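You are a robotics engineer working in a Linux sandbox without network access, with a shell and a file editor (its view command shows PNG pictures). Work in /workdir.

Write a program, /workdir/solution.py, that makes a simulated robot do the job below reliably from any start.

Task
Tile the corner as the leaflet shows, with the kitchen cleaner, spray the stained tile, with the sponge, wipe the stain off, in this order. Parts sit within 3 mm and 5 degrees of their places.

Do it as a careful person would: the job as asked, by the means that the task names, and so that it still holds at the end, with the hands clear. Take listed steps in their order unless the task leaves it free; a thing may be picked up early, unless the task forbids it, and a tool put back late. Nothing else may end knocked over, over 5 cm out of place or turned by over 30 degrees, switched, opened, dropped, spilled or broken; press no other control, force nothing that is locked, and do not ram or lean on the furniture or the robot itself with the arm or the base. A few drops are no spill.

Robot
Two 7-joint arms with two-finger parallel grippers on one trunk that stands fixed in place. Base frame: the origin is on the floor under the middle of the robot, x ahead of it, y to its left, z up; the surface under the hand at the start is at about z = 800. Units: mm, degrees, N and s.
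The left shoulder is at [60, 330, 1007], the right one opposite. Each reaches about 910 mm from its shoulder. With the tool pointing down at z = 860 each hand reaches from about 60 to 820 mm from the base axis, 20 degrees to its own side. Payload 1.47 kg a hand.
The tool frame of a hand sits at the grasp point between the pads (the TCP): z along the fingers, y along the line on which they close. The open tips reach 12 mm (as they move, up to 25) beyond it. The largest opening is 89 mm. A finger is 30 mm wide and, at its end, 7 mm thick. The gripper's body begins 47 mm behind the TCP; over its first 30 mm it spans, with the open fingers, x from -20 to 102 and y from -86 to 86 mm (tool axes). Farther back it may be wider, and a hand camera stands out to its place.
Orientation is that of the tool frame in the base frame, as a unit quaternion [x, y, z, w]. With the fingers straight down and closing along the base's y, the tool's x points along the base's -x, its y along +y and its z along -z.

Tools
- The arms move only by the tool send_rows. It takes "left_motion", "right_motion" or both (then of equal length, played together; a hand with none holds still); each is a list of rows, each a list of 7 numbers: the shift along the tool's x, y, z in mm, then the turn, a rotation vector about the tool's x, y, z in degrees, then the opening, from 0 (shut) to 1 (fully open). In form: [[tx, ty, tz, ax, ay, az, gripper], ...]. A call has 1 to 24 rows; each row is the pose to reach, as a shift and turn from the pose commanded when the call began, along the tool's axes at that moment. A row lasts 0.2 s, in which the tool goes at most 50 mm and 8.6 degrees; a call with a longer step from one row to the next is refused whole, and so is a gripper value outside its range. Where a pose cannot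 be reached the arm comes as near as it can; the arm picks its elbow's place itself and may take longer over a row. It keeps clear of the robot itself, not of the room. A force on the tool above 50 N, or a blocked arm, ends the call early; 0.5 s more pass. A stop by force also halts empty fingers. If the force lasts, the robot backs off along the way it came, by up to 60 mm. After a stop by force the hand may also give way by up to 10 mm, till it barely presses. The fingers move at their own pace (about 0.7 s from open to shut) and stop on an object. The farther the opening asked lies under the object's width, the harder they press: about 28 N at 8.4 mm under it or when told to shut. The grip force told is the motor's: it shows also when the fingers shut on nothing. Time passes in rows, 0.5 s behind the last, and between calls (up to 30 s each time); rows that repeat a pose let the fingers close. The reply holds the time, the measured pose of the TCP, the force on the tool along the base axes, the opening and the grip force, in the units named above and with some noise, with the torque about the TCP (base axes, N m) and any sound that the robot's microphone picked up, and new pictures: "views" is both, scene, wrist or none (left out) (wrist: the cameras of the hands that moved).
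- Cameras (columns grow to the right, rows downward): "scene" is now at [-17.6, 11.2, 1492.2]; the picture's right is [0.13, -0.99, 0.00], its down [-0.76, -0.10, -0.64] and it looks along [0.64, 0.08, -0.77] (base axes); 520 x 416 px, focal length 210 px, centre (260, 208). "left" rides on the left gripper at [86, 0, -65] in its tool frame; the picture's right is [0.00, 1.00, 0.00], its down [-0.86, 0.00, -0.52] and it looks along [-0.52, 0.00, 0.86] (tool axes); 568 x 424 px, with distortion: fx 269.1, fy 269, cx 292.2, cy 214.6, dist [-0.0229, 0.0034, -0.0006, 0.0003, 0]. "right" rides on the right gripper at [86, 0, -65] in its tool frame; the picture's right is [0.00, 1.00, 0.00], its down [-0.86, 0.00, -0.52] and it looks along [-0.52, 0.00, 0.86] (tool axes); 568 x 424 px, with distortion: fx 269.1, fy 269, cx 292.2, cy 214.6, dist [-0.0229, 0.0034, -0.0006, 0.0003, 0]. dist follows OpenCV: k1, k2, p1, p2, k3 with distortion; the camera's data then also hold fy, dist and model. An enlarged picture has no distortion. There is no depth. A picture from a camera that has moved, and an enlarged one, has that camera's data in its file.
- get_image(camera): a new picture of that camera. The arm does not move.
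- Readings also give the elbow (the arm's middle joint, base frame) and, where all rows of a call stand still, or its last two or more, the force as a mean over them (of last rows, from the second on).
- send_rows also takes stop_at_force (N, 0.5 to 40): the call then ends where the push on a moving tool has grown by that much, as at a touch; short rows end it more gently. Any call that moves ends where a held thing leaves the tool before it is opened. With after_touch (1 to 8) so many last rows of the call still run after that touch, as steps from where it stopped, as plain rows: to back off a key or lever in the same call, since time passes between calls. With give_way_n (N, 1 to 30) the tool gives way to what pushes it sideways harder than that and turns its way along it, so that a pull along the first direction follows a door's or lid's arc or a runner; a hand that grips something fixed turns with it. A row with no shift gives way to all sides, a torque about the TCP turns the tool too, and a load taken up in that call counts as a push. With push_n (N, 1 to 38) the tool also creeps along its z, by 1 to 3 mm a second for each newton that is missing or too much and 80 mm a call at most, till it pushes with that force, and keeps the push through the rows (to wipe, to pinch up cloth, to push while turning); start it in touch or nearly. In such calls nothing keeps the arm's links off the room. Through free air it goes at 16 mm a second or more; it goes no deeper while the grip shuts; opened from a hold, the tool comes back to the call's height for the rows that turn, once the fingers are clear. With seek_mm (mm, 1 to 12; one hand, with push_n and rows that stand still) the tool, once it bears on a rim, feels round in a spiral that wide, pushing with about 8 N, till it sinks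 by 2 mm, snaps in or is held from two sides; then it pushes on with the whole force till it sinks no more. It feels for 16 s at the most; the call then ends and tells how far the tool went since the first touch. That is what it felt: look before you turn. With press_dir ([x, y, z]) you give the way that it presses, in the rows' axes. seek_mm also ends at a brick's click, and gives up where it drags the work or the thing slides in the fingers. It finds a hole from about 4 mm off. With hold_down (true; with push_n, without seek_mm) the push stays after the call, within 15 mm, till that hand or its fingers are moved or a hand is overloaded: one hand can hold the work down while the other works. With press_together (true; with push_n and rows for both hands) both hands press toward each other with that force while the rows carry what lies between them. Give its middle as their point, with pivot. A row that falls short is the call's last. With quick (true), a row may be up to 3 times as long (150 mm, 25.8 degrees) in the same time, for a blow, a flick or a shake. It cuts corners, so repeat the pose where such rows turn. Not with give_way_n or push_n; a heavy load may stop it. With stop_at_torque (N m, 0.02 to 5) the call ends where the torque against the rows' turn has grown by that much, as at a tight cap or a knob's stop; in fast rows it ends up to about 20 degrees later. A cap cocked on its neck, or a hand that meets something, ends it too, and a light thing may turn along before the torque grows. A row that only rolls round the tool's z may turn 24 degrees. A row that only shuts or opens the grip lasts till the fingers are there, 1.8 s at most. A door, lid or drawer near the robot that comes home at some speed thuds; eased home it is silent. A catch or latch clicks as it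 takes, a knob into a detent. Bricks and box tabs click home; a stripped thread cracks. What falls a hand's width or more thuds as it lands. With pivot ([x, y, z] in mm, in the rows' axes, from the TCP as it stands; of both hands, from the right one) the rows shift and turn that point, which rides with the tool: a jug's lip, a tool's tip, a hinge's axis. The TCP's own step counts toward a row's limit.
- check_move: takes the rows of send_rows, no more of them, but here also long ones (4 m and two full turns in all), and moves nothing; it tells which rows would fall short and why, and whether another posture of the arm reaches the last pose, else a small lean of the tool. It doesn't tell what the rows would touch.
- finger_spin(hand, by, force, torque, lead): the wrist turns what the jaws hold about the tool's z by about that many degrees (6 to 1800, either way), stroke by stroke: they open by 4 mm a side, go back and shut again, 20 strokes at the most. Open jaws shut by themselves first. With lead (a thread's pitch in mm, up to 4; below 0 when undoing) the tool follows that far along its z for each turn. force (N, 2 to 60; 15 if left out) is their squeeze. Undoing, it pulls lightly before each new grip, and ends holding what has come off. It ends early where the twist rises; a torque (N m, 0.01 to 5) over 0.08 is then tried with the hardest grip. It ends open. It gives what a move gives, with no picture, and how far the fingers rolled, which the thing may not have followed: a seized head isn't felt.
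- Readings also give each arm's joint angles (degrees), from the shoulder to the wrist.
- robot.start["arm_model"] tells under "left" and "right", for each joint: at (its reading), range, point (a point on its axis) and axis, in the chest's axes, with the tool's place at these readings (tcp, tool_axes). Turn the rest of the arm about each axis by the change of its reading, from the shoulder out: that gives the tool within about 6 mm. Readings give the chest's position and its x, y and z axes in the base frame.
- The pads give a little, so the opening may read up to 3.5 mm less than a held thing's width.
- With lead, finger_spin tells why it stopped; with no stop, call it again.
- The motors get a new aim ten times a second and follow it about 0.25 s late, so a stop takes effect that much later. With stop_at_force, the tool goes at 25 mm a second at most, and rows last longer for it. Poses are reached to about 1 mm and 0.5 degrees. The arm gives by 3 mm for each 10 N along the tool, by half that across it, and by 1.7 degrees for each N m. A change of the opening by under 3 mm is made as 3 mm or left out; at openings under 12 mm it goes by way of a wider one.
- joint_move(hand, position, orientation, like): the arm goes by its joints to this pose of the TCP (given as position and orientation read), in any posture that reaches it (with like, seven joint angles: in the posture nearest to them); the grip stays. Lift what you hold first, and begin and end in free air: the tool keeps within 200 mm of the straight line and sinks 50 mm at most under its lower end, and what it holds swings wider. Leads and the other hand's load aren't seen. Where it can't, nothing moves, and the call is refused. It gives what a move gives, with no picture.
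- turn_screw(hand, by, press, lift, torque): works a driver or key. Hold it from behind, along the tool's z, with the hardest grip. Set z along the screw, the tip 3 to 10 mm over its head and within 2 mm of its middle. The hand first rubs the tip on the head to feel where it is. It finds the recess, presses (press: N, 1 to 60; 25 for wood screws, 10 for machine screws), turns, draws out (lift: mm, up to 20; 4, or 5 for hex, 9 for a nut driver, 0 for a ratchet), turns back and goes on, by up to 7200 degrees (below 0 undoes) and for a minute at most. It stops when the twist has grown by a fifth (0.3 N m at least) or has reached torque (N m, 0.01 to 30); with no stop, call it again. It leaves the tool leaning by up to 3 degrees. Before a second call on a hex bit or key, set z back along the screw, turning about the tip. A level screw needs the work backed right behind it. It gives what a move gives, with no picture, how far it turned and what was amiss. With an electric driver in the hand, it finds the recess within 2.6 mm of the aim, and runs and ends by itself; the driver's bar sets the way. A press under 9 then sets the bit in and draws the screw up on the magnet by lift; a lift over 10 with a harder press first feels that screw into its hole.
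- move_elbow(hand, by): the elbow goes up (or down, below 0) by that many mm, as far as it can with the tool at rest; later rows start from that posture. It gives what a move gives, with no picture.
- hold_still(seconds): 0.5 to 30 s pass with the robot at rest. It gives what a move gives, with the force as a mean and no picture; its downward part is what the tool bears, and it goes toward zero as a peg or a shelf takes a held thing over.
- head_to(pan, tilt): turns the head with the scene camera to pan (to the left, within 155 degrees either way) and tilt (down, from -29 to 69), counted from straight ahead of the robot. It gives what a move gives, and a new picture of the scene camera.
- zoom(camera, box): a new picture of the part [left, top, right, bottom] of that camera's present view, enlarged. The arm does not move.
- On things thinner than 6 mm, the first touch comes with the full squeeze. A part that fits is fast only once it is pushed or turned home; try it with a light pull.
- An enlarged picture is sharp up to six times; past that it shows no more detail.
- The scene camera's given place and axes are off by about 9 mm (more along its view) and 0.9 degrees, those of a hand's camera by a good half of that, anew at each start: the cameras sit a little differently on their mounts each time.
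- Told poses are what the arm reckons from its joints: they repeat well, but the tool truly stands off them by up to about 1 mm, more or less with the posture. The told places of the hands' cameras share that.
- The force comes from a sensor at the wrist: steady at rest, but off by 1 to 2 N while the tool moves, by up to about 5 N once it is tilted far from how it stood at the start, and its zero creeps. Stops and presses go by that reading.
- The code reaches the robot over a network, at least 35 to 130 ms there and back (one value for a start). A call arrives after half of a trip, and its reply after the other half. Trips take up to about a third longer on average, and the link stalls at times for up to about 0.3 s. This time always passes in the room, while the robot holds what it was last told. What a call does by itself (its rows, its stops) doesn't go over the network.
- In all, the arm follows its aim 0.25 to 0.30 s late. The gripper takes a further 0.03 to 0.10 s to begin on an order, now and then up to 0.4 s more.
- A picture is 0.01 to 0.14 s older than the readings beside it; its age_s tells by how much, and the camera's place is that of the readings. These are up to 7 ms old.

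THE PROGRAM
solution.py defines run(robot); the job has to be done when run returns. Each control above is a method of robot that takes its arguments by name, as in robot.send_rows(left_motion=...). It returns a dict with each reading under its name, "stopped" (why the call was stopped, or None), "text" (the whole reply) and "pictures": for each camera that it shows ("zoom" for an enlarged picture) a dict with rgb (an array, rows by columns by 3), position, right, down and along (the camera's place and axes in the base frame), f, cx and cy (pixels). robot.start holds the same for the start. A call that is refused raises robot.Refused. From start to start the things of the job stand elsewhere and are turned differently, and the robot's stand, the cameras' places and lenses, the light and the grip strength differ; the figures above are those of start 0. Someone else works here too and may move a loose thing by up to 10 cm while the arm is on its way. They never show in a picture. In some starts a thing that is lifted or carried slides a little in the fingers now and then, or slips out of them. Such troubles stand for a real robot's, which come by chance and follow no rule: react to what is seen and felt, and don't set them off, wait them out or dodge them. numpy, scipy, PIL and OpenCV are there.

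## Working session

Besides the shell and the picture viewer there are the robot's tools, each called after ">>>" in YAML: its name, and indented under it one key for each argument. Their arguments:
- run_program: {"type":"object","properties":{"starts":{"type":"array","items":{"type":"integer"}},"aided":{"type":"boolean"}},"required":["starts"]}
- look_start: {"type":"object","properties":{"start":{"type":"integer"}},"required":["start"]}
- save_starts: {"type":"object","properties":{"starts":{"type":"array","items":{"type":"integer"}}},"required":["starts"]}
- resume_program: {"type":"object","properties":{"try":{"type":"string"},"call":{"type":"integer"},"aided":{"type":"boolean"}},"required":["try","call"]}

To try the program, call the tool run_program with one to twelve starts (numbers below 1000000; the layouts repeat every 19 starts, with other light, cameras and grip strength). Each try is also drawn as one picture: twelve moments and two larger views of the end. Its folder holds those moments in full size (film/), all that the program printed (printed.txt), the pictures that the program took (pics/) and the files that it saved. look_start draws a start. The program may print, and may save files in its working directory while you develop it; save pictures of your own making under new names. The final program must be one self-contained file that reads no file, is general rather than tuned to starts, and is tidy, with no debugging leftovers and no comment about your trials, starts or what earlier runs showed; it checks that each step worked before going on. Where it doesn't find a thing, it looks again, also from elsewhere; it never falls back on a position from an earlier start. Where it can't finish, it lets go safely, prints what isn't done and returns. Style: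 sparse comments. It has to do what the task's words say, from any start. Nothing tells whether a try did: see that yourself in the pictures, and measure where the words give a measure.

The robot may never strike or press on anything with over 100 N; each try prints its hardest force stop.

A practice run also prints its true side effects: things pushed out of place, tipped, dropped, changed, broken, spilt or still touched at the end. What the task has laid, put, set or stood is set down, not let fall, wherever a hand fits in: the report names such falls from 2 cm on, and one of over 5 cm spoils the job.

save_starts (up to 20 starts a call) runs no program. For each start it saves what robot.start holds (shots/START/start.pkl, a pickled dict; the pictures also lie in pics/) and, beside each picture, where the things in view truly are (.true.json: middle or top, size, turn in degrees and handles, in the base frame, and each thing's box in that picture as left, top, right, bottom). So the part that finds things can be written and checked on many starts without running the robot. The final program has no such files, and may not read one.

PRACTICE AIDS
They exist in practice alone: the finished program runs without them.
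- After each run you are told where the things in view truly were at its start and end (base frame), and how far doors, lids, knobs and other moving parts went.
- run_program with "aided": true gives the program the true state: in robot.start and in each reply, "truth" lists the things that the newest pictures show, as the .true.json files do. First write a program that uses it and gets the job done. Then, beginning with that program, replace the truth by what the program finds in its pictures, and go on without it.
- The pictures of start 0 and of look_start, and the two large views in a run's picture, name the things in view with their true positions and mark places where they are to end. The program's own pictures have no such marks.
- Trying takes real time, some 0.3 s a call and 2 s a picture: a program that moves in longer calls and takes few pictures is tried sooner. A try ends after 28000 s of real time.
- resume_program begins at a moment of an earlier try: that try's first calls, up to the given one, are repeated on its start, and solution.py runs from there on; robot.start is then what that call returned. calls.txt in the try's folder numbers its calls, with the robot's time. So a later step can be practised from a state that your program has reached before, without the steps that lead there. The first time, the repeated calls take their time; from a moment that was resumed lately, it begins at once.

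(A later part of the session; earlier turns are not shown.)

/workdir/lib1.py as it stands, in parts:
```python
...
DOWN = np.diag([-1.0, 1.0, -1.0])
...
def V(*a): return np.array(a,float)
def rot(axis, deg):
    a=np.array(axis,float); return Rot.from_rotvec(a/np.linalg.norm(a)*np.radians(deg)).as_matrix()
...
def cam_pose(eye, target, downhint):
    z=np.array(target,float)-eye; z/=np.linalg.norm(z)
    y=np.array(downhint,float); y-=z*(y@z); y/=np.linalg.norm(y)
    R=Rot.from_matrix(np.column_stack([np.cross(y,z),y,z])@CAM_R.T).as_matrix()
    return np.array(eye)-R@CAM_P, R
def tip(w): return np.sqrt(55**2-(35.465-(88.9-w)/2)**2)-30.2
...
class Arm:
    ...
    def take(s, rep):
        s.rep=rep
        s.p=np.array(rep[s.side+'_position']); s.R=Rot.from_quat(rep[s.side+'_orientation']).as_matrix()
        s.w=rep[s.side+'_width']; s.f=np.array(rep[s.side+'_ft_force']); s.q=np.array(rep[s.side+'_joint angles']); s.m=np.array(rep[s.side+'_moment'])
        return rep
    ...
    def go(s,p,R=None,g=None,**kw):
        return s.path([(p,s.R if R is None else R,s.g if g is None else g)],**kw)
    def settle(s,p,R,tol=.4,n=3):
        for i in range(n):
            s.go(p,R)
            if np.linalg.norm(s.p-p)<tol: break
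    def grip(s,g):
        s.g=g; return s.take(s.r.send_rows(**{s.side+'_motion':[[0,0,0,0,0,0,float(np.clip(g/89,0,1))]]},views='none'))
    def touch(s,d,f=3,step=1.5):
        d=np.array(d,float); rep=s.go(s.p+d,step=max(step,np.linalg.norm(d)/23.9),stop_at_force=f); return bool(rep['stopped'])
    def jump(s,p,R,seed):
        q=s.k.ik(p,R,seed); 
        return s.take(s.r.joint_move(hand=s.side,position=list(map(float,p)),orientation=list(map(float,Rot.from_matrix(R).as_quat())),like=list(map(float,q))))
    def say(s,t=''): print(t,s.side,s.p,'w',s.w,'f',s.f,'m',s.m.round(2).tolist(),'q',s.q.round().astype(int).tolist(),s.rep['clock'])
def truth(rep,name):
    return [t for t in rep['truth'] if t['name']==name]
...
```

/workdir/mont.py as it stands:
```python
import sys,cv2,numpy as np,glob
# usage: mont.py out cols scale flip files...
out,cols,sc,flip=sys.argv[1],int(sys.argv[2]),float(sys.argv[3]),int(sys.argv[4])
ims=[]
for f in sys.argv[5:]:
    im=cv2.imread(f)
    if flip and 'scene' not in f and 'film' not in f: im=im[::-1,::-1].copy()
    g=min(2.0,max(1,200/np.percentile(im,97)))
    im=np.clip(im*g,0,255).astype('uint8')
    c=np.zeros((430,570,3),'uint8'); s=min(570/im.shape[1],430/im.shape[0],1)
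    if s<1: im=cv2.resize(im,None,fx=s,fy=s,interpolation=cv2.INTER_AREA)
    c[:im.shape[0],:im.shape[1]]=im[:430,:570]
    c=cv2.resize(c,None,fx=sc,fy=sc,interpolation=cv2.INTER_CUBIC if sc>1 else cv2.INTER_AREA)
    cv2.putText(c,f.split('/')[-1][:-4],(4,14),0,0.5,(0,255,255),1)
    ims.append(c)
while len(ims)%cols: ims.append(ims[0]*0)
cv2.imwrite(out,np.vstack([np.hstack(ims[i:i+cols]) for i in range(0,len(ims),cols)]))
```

View /workdir/runs/008_start10/film.png

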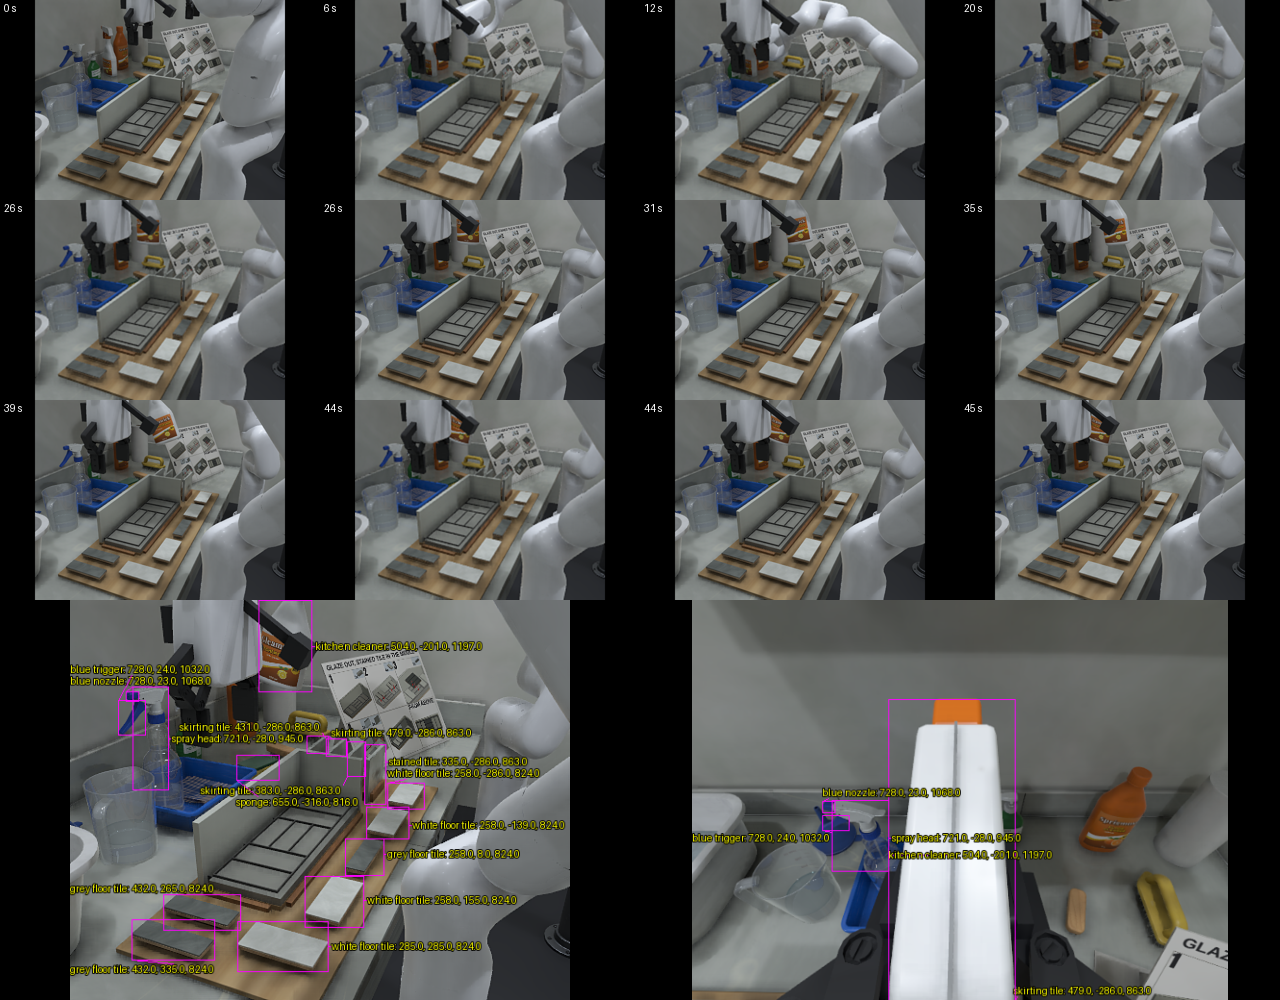

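```bash
cd /workdir; cat > ex.py <<'EOF'
SEED={'right':[60,-10,-20,110,0,80,-140],'left':[40,-10,0,110,0,80,-140]}
def tr(robot,cam,name,near):
    rep=robot.get_image(camera=cam)
    ts=truth(rep,name)
    if ts:
        t=min(ts,key=lambda t:np.linalg.norm(np.array(t['centre'])-near)); print('   TRUTH',t['centre'],t['yaw'],t['tilt'],t['foot_top_z'])
def pick(A,c,th,w,e=4,off=0):
    Q=rot(Z,th)@DOWN; p=V(c[0],c[1],829-e+tip(w))
    A.go([*A.p[:2],1010]); A.go([*p[:2],1010],Q,w+6); A.settle(p+Z*15+X*off,Q); A.settle(p+X*off,Q); A.say('pick')
    A.grip(0); A.say('grip'); A.go(A.p+Z*40,step=15); A.say('lift')
    return V(0,0,tip(w)-e+5)
def lay(A,h,c,u,v,w,th,phi,psi=3):
    Q0=rot(Z,th)@DOWN
    def pose(K,phi,psi):
        M=rot(np.cross(Z,u),psi)@rot(np.cross(Z,v),phi)
        cen=K-M@(u*56.5+v*w/2-Z*5)
        return cen-M@Q0@h, M@Q0
    def corner(phi,psi):
        return A.p+A.R@(h+Q0.T@(u*56.5+v*w/2-Z*5))
    K=c+u*(57-2.5)+v*(w/2+.5-2-5*np.tan(np.radians(phi)))+Z*2.2
    p,Q=pose(K,phi,psi)
    A.go([*A.p[:2],1000]); A.go(p+Z*120+v*15,Q); A.go(p+Z*15,Q); A.settle(p+Z*6,Q); A.go(p,Q,step=1.5,stop_at_force=3); A.say('in'); print('   K',corner(phi,psi)-c)
    print(A.touch(u*6,2.5,.6)); K=corner(phi,psi); print('   K u',K-c, A.f)
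    p,Q=pose(K+u*.2,phi,0); rep=A.go(p,Q,step=.5,astep=.5,stop_at_force=3); print('   unpitch',rep['stopped'],corner(phi,0)-c,A.f)
    print(A.touch(v*6,3,.6)); print('   K v',corner(phi,0)-c,A.f)
    print(A.touch(-Z*5,3,.6)); print('   K z',corner(phi,0)-c,A.f)
    A.r.get_image(camera=A.side)
    A.grip(w+4); A.say('open')
    A.go(A.p-A.R[:,2]*30)
def drag(A,c,v,th,name):
    Q=rot(np.cross(Z,v),25)@rot(Z,th)@DOWN
    t=c+Z*13+v*3
    A.go(t-Q[:,2]*(tip(0)+25),Q,0); A.go(t+Z*8-Q[:,2]*tip(0)); A.touch(-Z*12,3); A.say('top')
    for f in (1,2):
        A.go(A.p-Z*f); A.say('press'); A.go(A.p+v*3,step=.5); A.say('drag'); tr(A.r,A.side,name,c)
    A.go(A.p-A.R[:,2]*60)
def run(robot):
    R=Arm(robot,'right'); L=Arm(robot,'left')
    L.go([330,330,1150],DOWN)
    x0,y0=400.2,15.7
    Q=rot(Z,-90)@DOWN
    R.go([380,y0,1000],Q,55); R.go([380,y0,868],Q); R.touch(X*40); R.say('wall 55'); R.go([380,y0,1000],Q)
    h=pick(R,(258,-286),-90,55,off=-1.5); c=V(x0,y0-145,835)
    lay(R,h,c,X,Y,55,0,25); tr(robot,'right','white floor tile',c)
    drag(R,c,Y,0,'white floor tile')
    h=pick(R,(258,-139),-90,55); c=V(x0,y0-87,835)
    lay(R,h,c,X,Y,55,0,6); tr(robot,'right','white floor tile',c)
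    h=pick(R,(258,8),-90,35.7); c=V(x0+38.67,y0,835)
    lay(R,h,c,Y,-X,35.7,-90,26); tr(robot,'right','grey floor tile',c)
    drag(R,c,-X,-90,'grey floor tile')
EOF
cat lib1.py ex.py > solution.py
```

```text
(no output)
```

>>> run_program:
  starts: [10]
  aided: true

```text
start 10: the program ran to its end; ended at 126 s after 99 calls; force stops 0; side effects: none; picture: runs/009_start10/film.png
truly, at the start (base frame, mm): white floor tile middle [285.0, 285.0, 824.0], turned 0.0 degrees; white floor tile middle [258.0, 155.0, 824.0], turned -90.0 degrees; white floor tile middle [258.0, -139.0, 824.0], turned -90.0 degrees; white floor tile middle [258.0, -286.0, 824.0], turned -90.0 degrees; grey floor tile middle [432.0, 265.0, 824.0], turned 0.0 degrees; grey floor tile middle [432.0, 335.0, 824.0], turned 0.0 degrees; grey floor tile middle [258.0, 8.0, 824.0], turned -90.0 degrees; skirting tile middle [479.0, -286.0, 863.0], turned -90.0 degrees; stained tile middle [335.0, -286.0, 863.0], turned -90.0 degrees; skirting tile middle [383.0, -286.0, 863.0], turned -90.0 degrees; skirting tile middle [431.0, -286.0, 863.0], turned -90.0 degrees; kitchen cleaner middle [841.0, -432.0, 935.0], turned 151.0 degrees; sponge middle [655.0, -316.0, 816.0]; corner panel middle [406.0, 10.0, 873.0], turned -90.0 degrees; tiling board middle [355.0, -10.0, 816.0], turned -90.0 degrees; blue nozzle middle [728.0, 23.0, 1068.0], turned to 0.0 degrees (shut 0.0, open 90.0)
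truly, at the end (base frame, mm): white floor tile middle [285.0, 285.0, 824.0], turned 0.0 degrees; white floor tile middle [258.0, 155.0, 824.0], turned -90.0 degrees; white floor tile middle [400.0, -71.0, 840.0], turned 0.0 degrees; white floor tile middle [237.0, -231.0, 821.0], turned -180.0 degrees; grey floor tile middle [432.0, 265.0, 824.0], turned 0.0 degrees; grey floor tile middle [432.0, 335.0, 824.0], turned 0.0 degrees; grey floor tile middle [357.0, 16.0, 843.0], turned -90.0 degrees; skirting tile middle [479.0, -286.0, 863.0], turned -90.0 degrees; stained tile middle [334.0, -286.0, 863.0], turned -90.0 degrees; skirting tile middle [383.0, -286.0, 863.0], turned -90.0 degrees; skirting tile middle [431.0, -286.0, 863.0], turned -90.0 degrees; kitchen cleaner middle [841.0, -432.0, 935.0], turned 151.0 degrees; sponge middle [655.0, -316.0, 816.0]; corner panel middle [406.0, 10.0, 873.0], turned -90.0 degrees; tiling board middle [355.0, -10.0, 816.0], turned -90.0 degrees; measuring jug middle [675.0, 150.0, 872.0], turned 110.0 degrees
truly, parts that move: blue nozzle turns from 0 (shut) to 90 (open) degrees: 0 at the start, 0 to 0 on the way, 0 at the end; left double base unit door turns from 0 (shut) to 108 (open) degrees: 0 at the start, 0 to 0 on the way, 0 at the end
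1 0.3] m [0.0, 0.05, 0.01] q [62, -30, -20, 165, -14, 44, -35] 65.0
lift right [ 257.6 -139.1  886.7] w 54.7 f [ 0.  -0.1 -1.4] m [0.01, 0.0, 0.0] q [62, -36, -18, 161, -13, 54, -35] 66.2
in right [400.1 -70.7 870.7] w 54.7 f [ 0.3 -0.1 -1.2] m [0.02, 0.03, 0.01] q [79, 5, -41, 128, 0, 54, -142] 74.9
   K [54.6 25.   2.3]
True
   K u [56.6 25.5  2.4] [-0.6 -0.1 -1.8]
   unpitch stopped in row 7 (right hand): the force on the tool changed by as much as was asked; the commanded pose now lies on the row's line, as far along as the tool got [56.8 25.2  2.4] [-0.2  0.2 -1.3]
True
   K v [57.1 27.8  2.9] [-1.5 -0.9  1.3]
True
   K z [56.9 27.9  2.7] [-0.4 -0.4 -0.3]
open right [400.5 -67.8 867.9] w 58.5 f [0.  0.  0.1] m [0.01, 0.0, 0.0] q [79, 4, -40, 130, -2, 50, -139] 83.1
   TRUTH [400.0, -71.0, 840.0] 0.0 0 [835.0, 845.0]
pick right [258.1   7.8 850. ] w 41.4 f [ 0.1 -0.1  0.1] m [0.02, 0.01, 0.0] q [75, -4, -15, 143, -2, 41, -29] 94.0
grip right [258.    8.2 850. ] w 35.7 f [-0.2  0.5  0.5] m [0.04, 0.02, 0.01] q [75, -4, -15, 143, -2, 41, -29] 95.0
lift right [258.1   8.2 889.8] w 35.7 f [ 0.1  0.  -1.1] m [0.01, 0.02, 0.0] q [74, -9, -14, 140, -3, 48, -28] 96.2
STOP right stopped in row 4 (right hand): the held thing left the tool; the commanded pose is now the measured one
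in right [427.1  15.5 874.8] w 0.0 f [0.3 0.  0.3] m [-0.01, 0.05, 0.03] q [65, 6, -16, 131, -38, 32, -11] 103.8
   K [-14.7  54.5   2.2]
False
   K u [-14.   61.3   2.1] [ 0.1 -0.2  0.2]
   unpitch None [-14.5  60.9   2.2] [0.2 0.  0.3]
False
   K v [-20.8  60.3   1.9] [ 0.2 -0.1  0.1]
False
   K z [-20.7  60.4  -3.8] [-0.2 -0.1  0.4]
open right [421.7  20.4 867.7] w 39.9 f [ 0.  -0.4  2.1] m [0.05, 0.06, 0.06] q [64, 6, -16, 133, -38, 29, -10] 114.5
   TRUTH [357.0, 16.0, 843.0] -90.0 10 [835.0, 851.0]
top right [426.   15.9 865.7] w 0.0 f [ 0.  -0.3  0.2] m [0.02, 0.01, 0.05] q [63, 7, -16, 133, -37, 28, -11] 119.7
press right [425.9  16.1 864.7] w 0.0 f [ 0.2 -0.3  0.3] m [0.02, 0.04, 0.05] q [63, 7, -16, 133, -37, 28, -11] 120.5
drag right [422.5  16.1 865. ] w 0.0 f [ 0.2 -0.1  0.3] m [0.0, 0.03, 0.03] q [63, 6, -16, 133, -38, 28, -10] 122.3
   TRUTH [357.0, 16.0, 843.0] -90.0 10 [835.0, 851.0]
press right [422.5  15.9 862.1] w 0.0 f [ 0.1 -0.4  0.3] m [0.03, 0.03, 0.05] q [63, 7, -16, 133, -38, 28, -10] 123.1
drag right [420.3  16.3 862.3] w 0.0 f [ 0.1 -0.2  0.2] m [0.02, 0.03, 0.04] q [63, 7, -16, 134, -38, 28, -10] 124.9
   TRUTH [357.0, 16.0, 843.0] -90.0 10 [835.0, 851.0]
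```

```bash
cd /workdir; cat runs/009*/printed.txt
```

```text
wall 55 right [393.6  16.5 868.5] w 54.7 f [-0.6 -0.4  0.3] m [0.02, -0.05, -0.03] q [58, 9, -13, 123, 3, 47, -46] 9.4
pick right [ 257.  -286.1  845.9] w 60.8 f [-0.2 -0.2 -0.1] m [0.03, 0.0, 0.0] q [37, -57, -32, 176, -30, 60, -56] 19.5
grip right [ 257.3 -286.1  846.4] w 54.7 f [ 0.1 -0.1  0.2] m [0.04, 0.0, 0.0] q [37, -57, -32, 176, -30, 60, -56] 21.0
lift right [ 256.7 -285.6  886.3] w 54.7 f [-0.2 -0.3 -1.8] m [0.05, -0.02, 0.0] q [39, -62, -28, 171, -26, 70, -55] 22.3
STOP right stopped in row 9 (right hand): the held thing left the tool; the commanded pose is now the measured one
in right [ 400.5 -119.1  877.4] w 0.0 f [ 0.2 -0.1 -0.2] m [0.0, 0.02, 0.0] q [72, 9, -32, 123, -13, 68, -134] 31.2
   K [54.6 23.7  2.7]
False
   K u [60.6 23.8  2.8] [ 0.1 -0.2 -0.4]
   unpitch None [60.3 24.3  2.5] [-0.1  0.   0. ]
False
   K v [61.  30.2  2. ] [-0.2 -0.2 -0.2]
False
   K z [60.7 29.9 -2.3] [-0.1 -0.2 -0.1]
open right [ 404.3 -112.6  869. ] w 58.9 f [-0.5 -0.2  0.8] m [0.01, 0.0, 0.02] q [72, 9, -31, 124, -16, 65, -131] 42.2
   TRUTH [258.0, -139.0, 824.0] -90.0 0 [819.0, 829.0]
top right [ 399.8 -116.1  865.7] w 0.0 f [-0.1  0.  -0.2] m [-0.01, -0.03, 0.01] q [71, 9, -30, 125, -16, 65, -130] 47.2
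press right [ 399.8 -116.   864.7] w 0.0 f [ 0.   0.2 -0.1] m [-0.03, -0.01, 0.01] q [71, 9, -30, 125, -16, 65, -130] 48.0
drag right [ 399.5 -112.8  865. ] w 0.0 f [-0.1 -0.1 -0.2] m [0.0, -0.02, 0.01] q [71, 9, -30, 125, -16, 65, -130] 49.8
   TRUTH [258.0, -139.0, 824.0] -90.0 0 [819.0, 829.0]
press right [ 399.4 -112.8  862.8] w 0.0 f [-0.1 -0.1  0.1] m [0.02, -0.02, 0.02] q [71, 9, -30, 125, -16, 64, -130] 50.6
drag right [ 399.7 -110.4  863.2] w 0.0 f [ 0.1 -0.2 -0.2] m [0.02, 0.0, 0.01] q [71, 10, -30, 125, -15, 65, -130] 52.4
   TRUTH [258.0, -139.0, 824.0] -90.0 0 [819.0, 829.0]
pick right [ 258.1 -138.8  846.4] w 61.2 f [-0.1  0.   0.3] m [0.0, -0.01, 0.01] q [62, -30, -20, 165, -14, 44, -36] 63.5
grip right [ 258.1 -138.8  846.5] w 54.7 f [0.2 0.1 0.3] m [0.0, 0.05, 0.01] q [62, -30, -20, 165, -14, 44, -35] 65.0
lift right [ 257.6 -139.1  886.7] w 54.7 f [ 0.  -0.1 -1.4] m [0.01, 0.0, 0.0] q [62, -36, -18, 161, -13, 54, -35] 66.2
in right [400.1 -70.7 870.7] w 54.7 f [ 0.3 -0.1 -1.2] m [0.02, 0.03, 0.01] q [79, 5, -41, 128, 0, 54, -142] 74.9
   K [54.6 25.   2.3]
True
   K u [56.6 25.5  2.4] [-0.6 -0.1 -1.8]
   unpitch stopped in row 7 (right hand): the force on the tool changed by as much as was asked; the commanded pose now lies on the row's line, as far along as the tool got [56.8 25.2  2.4] [-0.2  0.2 -1.3]
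True
   K v [57.1 27.8  2.9] [-1.5 -0.9  1.3]
True
   K z [56.9 27.9  2.7] [-0.4 -0.4 -0.3]
open right [400.5 -67.8 867.9] w 58.5 f [0.  0.  0.1] m [0.01, 0.0, 0.0] q [79, 4, -40, 130, -2, 50, -139] 83.1
   TRUTH [400.0, -71.0, 840.0] 0.0 0 [835.0, 845.0]
pick right [258.1   7.8 850. ] w 41.4 f [ 0.1 -0.1  0.1] m [0.02, 0.01, 0.0] q [75, -4, -15, 143, -2, 41, -29] 94.0
grip right [258.    8.2 850. ] w 35.7 f [-0.2  0.5  0.5] m [0.04, 0.02, 0.01] q [75, -4, -15, 143, -2, 41, -29] 95.0
lift right [258.1   8.2 889.8] w 35.7 f [ 0.1  0.  -1.1] m [0.01, 0.02, 0.0] q [74, -9, -14, 140, -3, 48, -28] 96.2
STOP right stopped in row 4 (right hand): the held thing left the tool; the commanded pose is now the measured one
in right [427.1  15.5 874.8] w 0.0 f [0.3 0.  0.3] m [-0.01, 0.05, 0.03] q [65, 6, -16, 131, -38, 32, -11] 103.8
   K [-14.7  54.5   2.2]
False
   K u [-14.   61.3   2.1] [ 0.1 -0.2  0.2]
   unpitch None [-14.5  60.9   2.2] [0.2 0.  0.3]
False
   K v [-20.8  60.3   1.9] [ 0.2 -0.1  0.1]
False
   K z [-20.7  60.4  -3.8] [-0.2 -0.1  0.4]
open right [421.7  20.4 867.7] w 39.9 f [ 0.  -0.4  2.1] m [0.05, 0.06, 0.06] q [64, 6, -16, 133, -38, 29, -10] 114.5
   TRUTH [357.0, 16.0, 843.0] -90.0 10 [835.0, 851.0]
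top right [426.   15.9 865.7] w 0.0 f [ 0.  -0.3  0.2] m [0.02, 0.01, 0.05] q [63, 7, -16, 133, -37, 28, -11] 119.7
press right [425.9  16.1 864.7] w 0.0 f [ 0.2 -0.3  0.3] m [0.02, 0.04, 0.05] q [63, 7, -16, 133, -37, 28, -11] 120.5
drag right [422.5  16.1 865. ] w 0.0 f [ 0.2 -0.1  0.3] m [0.0, 0.03, 0.03] q [63, 6, -16, 133, -38, 28, -10] 122.3
   TRUTH [357.0, 16.0, 843.0] -90.0 10 [835.0, 851.0]
press right [422.5  15.9 862.1] w 0.0 f [ 0.1 -0.4  0.3] m [0.03, 0.03, 0.05] q [63, 7, -16, 133, -38, 28, -10] 123.1
drag right [420.3  16.3 862.3] w 0.0 f [ 0.1 -0.2  0.2] m [0.02, 0.03, 0.04] q [63, 7, -16, 134, -38, 28, -10] 124.9
   TRUTH [357.0, 16.0, 843.0] -90.0 10 [835.0, 851.0]
```

```bash
cd /workdir; cat > ex.py <<'EOF'
def pick(A,c,th,w,e=4,off=0):
    Q=rot(Z,th)@DOWN; p=V(c[0],c[1],829-e+tip(w))
    A.go([*A.p[:2],950]); A.go([*p[:2],950],Q,w+6); A.settle(p+Z*15+X*off,Q); A.settle(p+X*off,Q); A.say('pick')
    A.grip(0); A.say('grip'); print(A.rep[A.side+'_finger_force']); A.go(A.p+Z*40,step=15); A.say('lift')
    return p,Q
def run(robot):
    R=Arm(robot,'right'); L=Arm(robot,'left')
    L.go([330,330,1150],DOWN)
    p,Q=pick(R,(258,8),-90,35.7)
    # left camera looks along -y at the right fingertips
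    tg=R.p-Z*25
    e,QL=cam_pose(tg+V(0,260,20),tg,[0,0,-1])
    e,QL=cam_pose(tg+V(0,300,60),tg,[0,0,1])
    L.jump(e,QL,[-30,-40,0,150,60,60,-100]); L.say()
    def zoom(): 
        rep=robot.zoom(camera='left',box=[245,179,340,250]); print([(t['centre'],t['tilt'],t['foot_top_z']) for t in truth(rep,'grey floor tile') if abs(t['centre'][1]-8)<50],R.p,R.w)
    robot.get_image(camera='left'); zoom()
    R.take(robot.hold_still(seconds=10)); zoom()
    P=R.p.copy()
    for i in range(2):
        R.go(P+Z*100); R.go(P)
    zoom()
    Q2=rot(Y,-26)@Q
    R.go(P,Q2,astep=3); zoom()
    R.take(robot.hold_still(seconds=10)); zoom()
    for i in range(2):
        R.go(P+Z*100); R.go(P)
    zoom()
EOF
cat lib1.py ex.py > solution.py; python3 mont.py v/a.png 3 1.0 1 runs/009*/film/0[1-3]*.png runs/009*/film/09*.png $(ls runs/009*/pics/*right.png | sed -n '6p;7p')
```

```text
(no output)
```

>>> run_program:
  starts: [10]
  aided: true

```text
start 10: the program crashed; ended at 14 s after 12 calls; force stops 0; side effects: tile floor is still touched; picture: runs/010_start10/film.png
truly, at the start (base frame, mm): white floor tile middle [285.0, 285.0, 824.0], turned 0.0 degrees; white floor tile middle [258.0, 155.0, 824.0], turned -90.0 degrees; white floor tile middle [258.0, -139.0, 824.0], turned -90.0 degrees; white floor tile middle [258.0, -286.0, 824.0], turned -90.0 degrees; grey floor tile middle [432.0, 265.0, 824.0], turned 0.0 degrees; grey floor tile middle [432.0, 335.0, 824.0], turned 0.0 degrees; grey floor tile middle [258.0, 8.0, 824.0], turned -90.0 degrees; skirting tile middle [479.0, -286.0, 863.0], turned -90.0 degrees; stained tile middle [335.0, -286.0, 863.0], turned -90.0 degrees; skirting tile middle [383.0, -286.0, 863.0], turned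 -90.0 degrees; skirting tile middle [431.0, -286.0, 863.0], turned -90.0 degrees; kitchen cleaner middle [841.0, -432.0, 935.0], turned 151.0 degrees; sponge middle [655.0, -316.0, 816.0]; corner panel middle [406.0, 10.0, 873.0], turned -90.0 degrees; tiling board middle [355.0, -10.0, 816.0], turned -90.0 degrees; blue nozzle middle [728.0, 23.0, 1068.0], turned to 0.0 degrees (shut 0.0, open 90.0)
truly, at the end (base frame, mm): white floor tile middle [285.0, 285.0, 824.0], turned 0.0 degrees; white floor tile middle [258.0, 155.0, 824.0], turned -90.0 degrees; white floor tile middle [258.0, -139.0, 824.0], turned -90.0 degrees; white floor tile middle [258.0, -286.0, 824.0], turned -90.0 degrees; grey floor tile middle [432.0, 265.0, 824.0], turned 0.0 degrees; grey floor tile middle [432.0, 335.0, 824.0], turned 0.0 degrees; grey floor tile middle [258.0, 8.0, 864.0], turned -90.0 degrees; skirting tile middle [479.0, -286.0, 863.0], turned -90.0 degrees; stained tile middle [335.0, -286.0, 863.0], turned -90.0 degrees; skirting tile middle [383.0, -286.0, 863.0], turned -90.0 degrees; skirting tile middle [431.0, -286.0, 863.0], turned -90.0 degrees; kitchen cleaner middle [841.0, -432.0, 935.0], turned 151.0 degrees; sponge middle [655.0, -316.0, 816.0]; tiling board middle [355.0, -10.0, 816.0], turned -90.0 degrees; corner panel middle [405.0, 11.0, 873.0], turned -90.0 degrees; measuring jug middle [675.0, 150.0, 872.0], turned 110.0 degrees
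truly, parts that move: blue nozzle turns from 0 (shut) to 90 (open) degrees: 0 at the start, 0 to 0 on the way, 0 at the end; left double base unit door turns from 0 (shut) to 108 (open) degrees: 0 at the start, 0 to 0 on the way, 0 at the end
pick right [258.   8. 849.] w 42.2 f [-0.1  0.   0. ] m [0.0, -0.03, 0.0] q [70, -4, -10, 143, -1, 41, -29] 11.9
grip right [258.    8.1 849. ] w 35.7 f [-0.2  0.1  0.1] m [0.0, 0.0, 0.01] q [70, -4, -10, 143, -1, 41, -30] 12.9
28.1
lift right [257.4   8.4 888.7] w 35.7 f [ 0.  -0.2 -1.1] m [0.03, 0.01, 0.0] q [69, -9, -10, 140, -2, 49, -29] 14.1
Traceback (most recent call last):
  File "solution.py", line 105, in run
    L.jump(e,QL,[-30,-40,0,150,60,60,-100]); L.say()
    ~~~~~~^^^^^^^^^^^^^^^^^^^^^^^^^^^^^^^^^
  File "solution.py", line 86, in jump
    return s.take(s.r.joint_move(hand=s.side,position=list(map(float,p)),orientation=list(map(float,Rot.from_matrix(R).as_quat())),like=list(map(float,q))))
                  ~~~~~~~~~~~~~~^^^^^^^^^^^^^^^^^^^^^^^^^^^^^^^^^^^^^^^^^^^^^^^^^^^^^^^^^^^^^^^^^^^^^^^^^^^^^^^^^^^^^^^^^^^^^^^^^^^^^^^^^^^^^^^^^^^^^^^^^^^
Refused: it found no way there; nothing moved
```

```bash
cd /workdir; python3 mont.py v/b.png 3 1.0 1 runs/010*/pics/*zoom.png
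```

```text
[ WARN:0@0.007] global loadsave.cpp:275 findDecoder imread_('runs/010*/pics/*zoom.png'): can't open/read file: check file path/integrity
Traceback (most recent call last):
  File "/workdir/mont.py", line 7, in <module>
    if flip and 'scene' not in f and 'film' not in f: im=im[::-1,::-1].copy()
                                                         ~~^^^^^^^^^^^
TypeError: 'NoneType' object is not subscriptable
```

View /workdir/v/b.png

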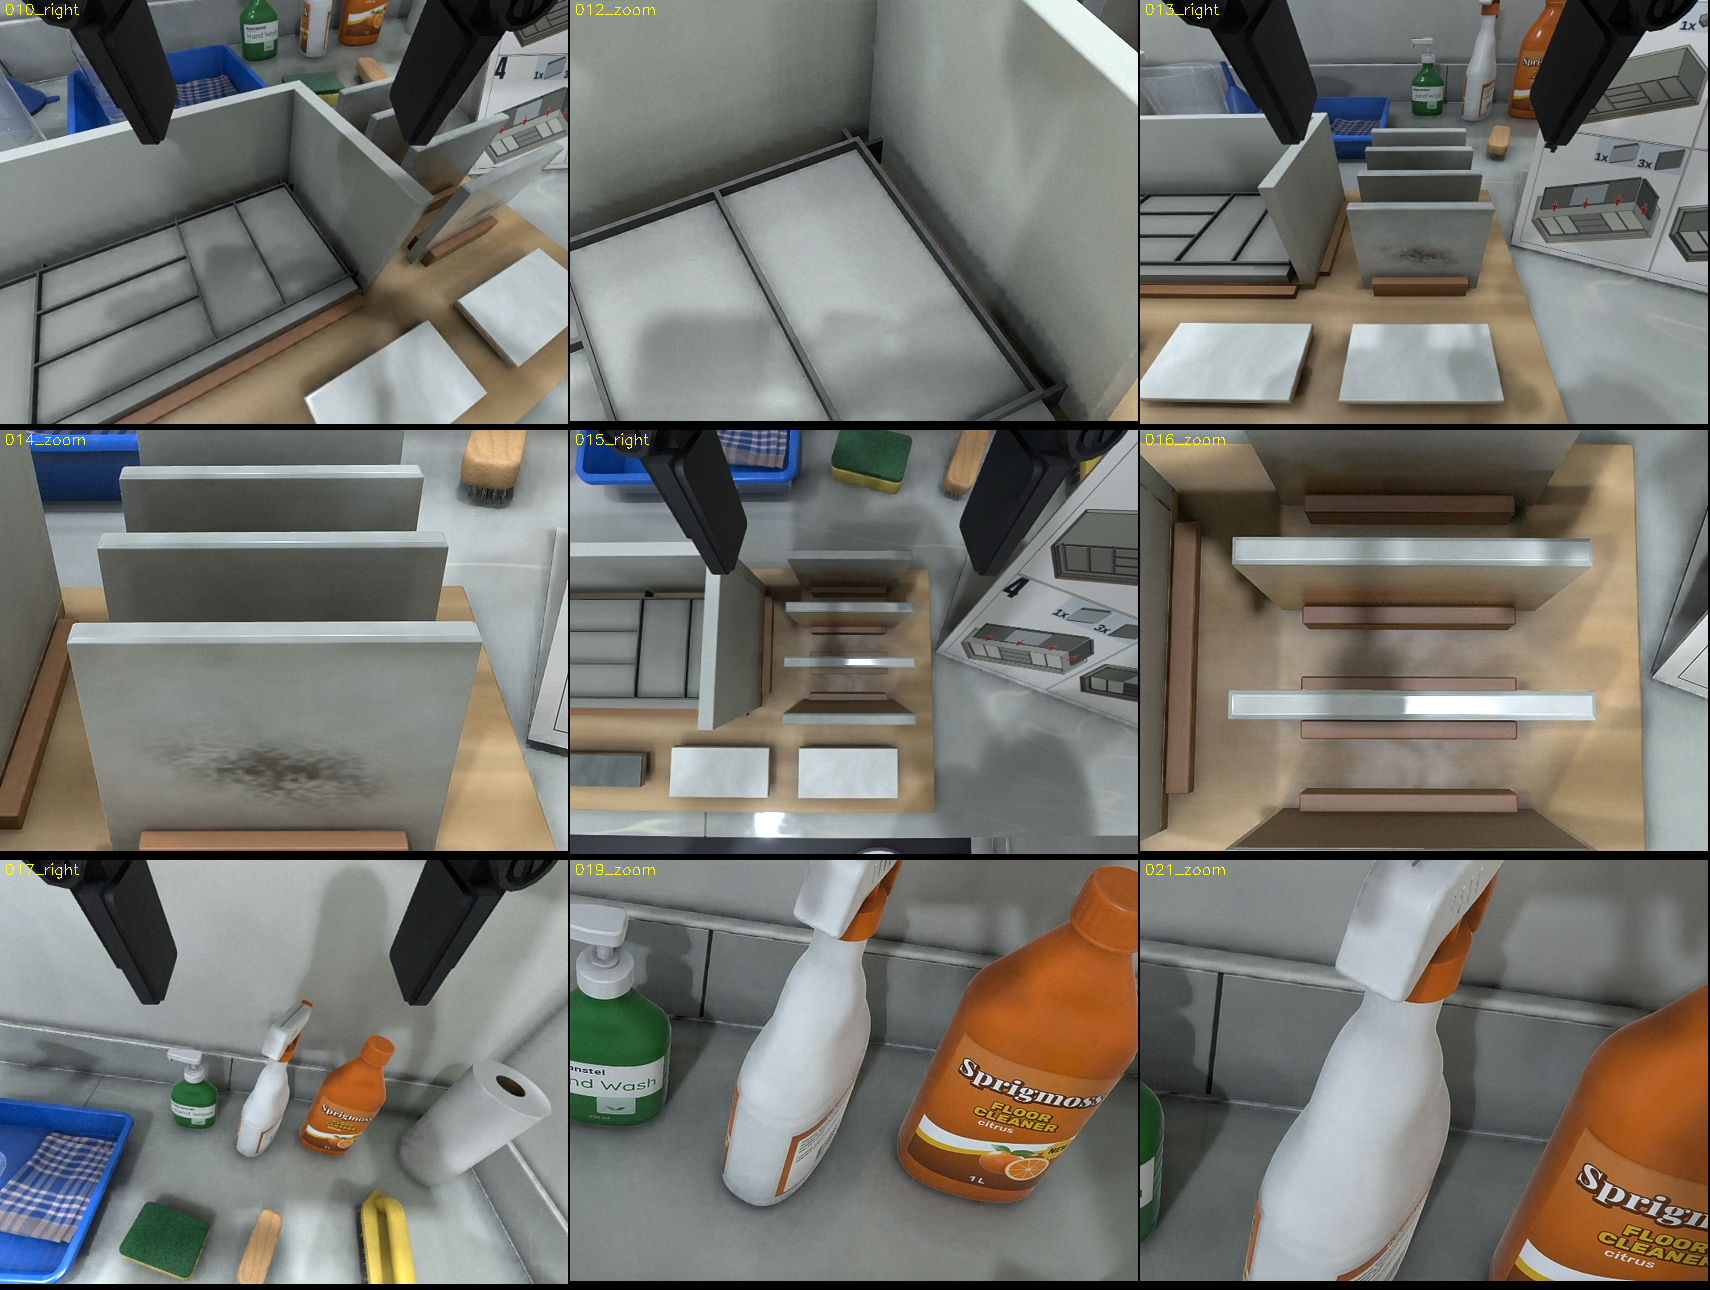

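```bash
cd /workdir; cat > ex.py <<'EOF'
def pick(A,c,th,w,e=4,off=0):
    Q=rot(Z,th)@DOWN; p=V(c[0],c[1],829-e+tip(w))
    A.go([*A.p[:2],1000]); A.go([*p[:2],1000],Q,w+6); A.settle(p+Z*15+X*off,Q); A.settle(p+X*off,Q); A.say('pick')
    A.grip(0); A.say('grip'); print(A.rep[A.side+'_finger_force']); A.go(A.p+Z*40,step=15); A.say('lift')
    return p,Q
def run(robot):
    R=Arm(robot,'right'); L=Arm(robot,'left')
    L.go([330,330,1250],DOWN)
    p,Q=pick(R,(258,8),-90,35.7)
    S=robot.start['pictures']['scene']
    def zoom(t): 
        d=R.p+R.R[:,2]*10-S['position']; u=S['f']*d@S['right']/(d@S['along'])+S['cx']; v=S['f']*d@S['down']/(d@S['along'])+S['cy']
        rep=robot.zoom(camera='scene',box=[int(u-43),int(v-35),int(u+43),int(v+35)]); print(t,[(t['centre'],t['tilt'],t['foot_top_z']) for t in truth(rep,'grey floor tile') if abs(t['centre'][1]-8)<50],R.p,R.w)
    zoom('lift')
    R.take(robot.hold_still(seconds=10)); zoom('10s')
    P=R.p.copy()
    for i in range(2):
        R.go(P+Z*100); R.go(P)
    zoom('shake')
    Q2=rot(Y,-26)@Q
    R.go(P,Q2,astep=3); zoom('tilt')
    R.take(robot.hold_still(seconds=10)); zoom('10s')
    for i in range(2):
        R.go(P+Z*100); R.go(P)
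    zoom('shake')
EOF
cat lib1.py ex.py > solution.py; rm v/*.png
```

```text
(no output)
```

>>> run_program:
  starts: [10]
  aided: true

```text
start 10: the program ran to its end; ended at 48 s after 27 calls; force stops 0; side effects: none; picture: runs/011_start10/film.png
truly, at the start (base frame, mm): white floor tile middle [285.0, 285.0, 824.0], turned 0.0 degrees; white floor tile middle [258.0, 155.0, 824.0], turned -90.0 degrees; white floor tile middle [258.0, -139.0, 824.0], turned -90.0 degrees; white floor tile middle [258.0, -286.0, 824.0], turned -90.0 degrees; grey floor tile middle [432.0, 265.0, 824.0], turned 0.0 degrees; grey floor tile middle [432.0, 335.0, 824.0], turned 0.0 degrees; grey floor tile middle [258.0, 8.0, 824.0], turned -90.0 degrees; skirting tile middle [479.0, -286.0, 863.0], turned -90.0 degrees; stained tile middle [335.0, -286.0, 863.0], turned -90.0 degrees; skirting tile middle [383.0, -286.0, 863.0], turned -90.0 degrees; skirting tile middle [431.0, -286.0, 863.0], turned -90.0 degrees; kitchen cleaner middle [841.0, -432.0, 935.0], turned 151.0 degrees; sponge middle [655.0, -316.0, 816.0]; corner panel middle [406.0, 10.0, 873.0], turned -90.0 degrees; tiling board middle [355.0, -10.0, 816.0], turned -90.0 degrees; blue nozzle middle [728.0, 23.0, 1068.0], turned to 0.0 degrees (shut 0.0, open 90.0)
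truly, at the end (base frame, mm): white floor tile middle [285.0, 285.0, 824.0], turned 0.0 degrees; white floor tile middle [258.0, 155.0, 824.0], turned -90.0 degrees; white floor tile middle [258.0, -139.0, 824.0], turned -90.0 degrees; white floor tile middle [258.0, -286.0, 824.0], turned -90.0 degrees; grey floor tile middle [432.0, 265.0, 824.0], turned 0.0 degrees; grey floor tile middle [432.0, 335.0, 824.0], turned 0.0 degrees; grey floor tile middle [289.0, 9.0, 816.0], turned -90.0 degrees; skirting tile middle [479.0, -286.0, 863.0], turned -90.0 degrees; stained tile middle [335.0, -286.0, 863.0], turned -90.0 degrees; skirting tile middle [383.0, -286.0, 863.0], turned -90.0 degrees; skirting tile middle [431.0, -286.0, 863.0], turned -90.0 degrees; kitchen cleaner middle [841.0, -432.0, 935.0], turned 151.0 degrees; sponge middle [655.0, -316.0, 816.0]; tiling board middle [355.0, -10.0, 816.0], turned -90.0 degrees; corner panel middle [406.0, 10.0, 873.0], turned -90.0 degrees; measuring jug middle [675.0, 150.0, 872.0], turned 110.0 degrees
truly, parts that move: blue nozzle turns from 0 (shut) to 90 (open) degrees: 0 at the start, 0 to 0 on the way, 0 at the end; left double base unit door turns from 0 (shut) to 108 (open) degrees: 0 at the start, 0 to 0 on the way, 0 at the end
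pick right [257.6   7.1 848.7] w 42.2 f [ 0.1 -0.1  0.1] m [0.01, 0.02, 0.01] q [62, -4, -3, 143, 0, 41, -30] 11.2
grip right [257.9   8.1 849.3] w 35.7 f [0.8 0.3 0.8] m [-0.03, 0.01, 0.02] q [62, -4, -3, 143, 0, 41, -30] 12.7
27.9
lift right [257.7   7.5 889.6] w 35.7 f [ 0.  -0.2 -0.9] m [0.02, 0.0, 0.0] q [62, -9, -2, 140, 0, 49, -30] 13.8
lift [([258.0, 7.0, 865.0], 0, [859.0, 870.0])] [257.7   7.5 889.6] 35.7
10s [([258.0, 7.0, 864.0], 0, [859.0, 869.0])] [257.8   7.7 889.1] 35.7
shake [([258.0, 8.0, 864.0], 0, [859.0, 870.0])] [258.4   8.  890. ] 35.7
tilt [([268.0, 7.0, 866.0], 26, [854.0, 878.0])] [257.5   7.3 888.4] 35.7
10s [([268.0, 7.0, 866.0], 26, [854.0, 878.0])] [257.2   7.5 888.4] 35.7
STOP right stopped in row 3 (right hand): the held thing left the tool; the commanded pose is now the measured one
shake [([289.0, 9.0, 816.0], 0, [811.0, 821.0])] [258.    7.9 888.6] 0.0
```

```bash
cd /workdir; python3 mont.py v/b.png 3 0.9 0 runs/011*/pics/*zoom.png
```

```text
(no output)
```

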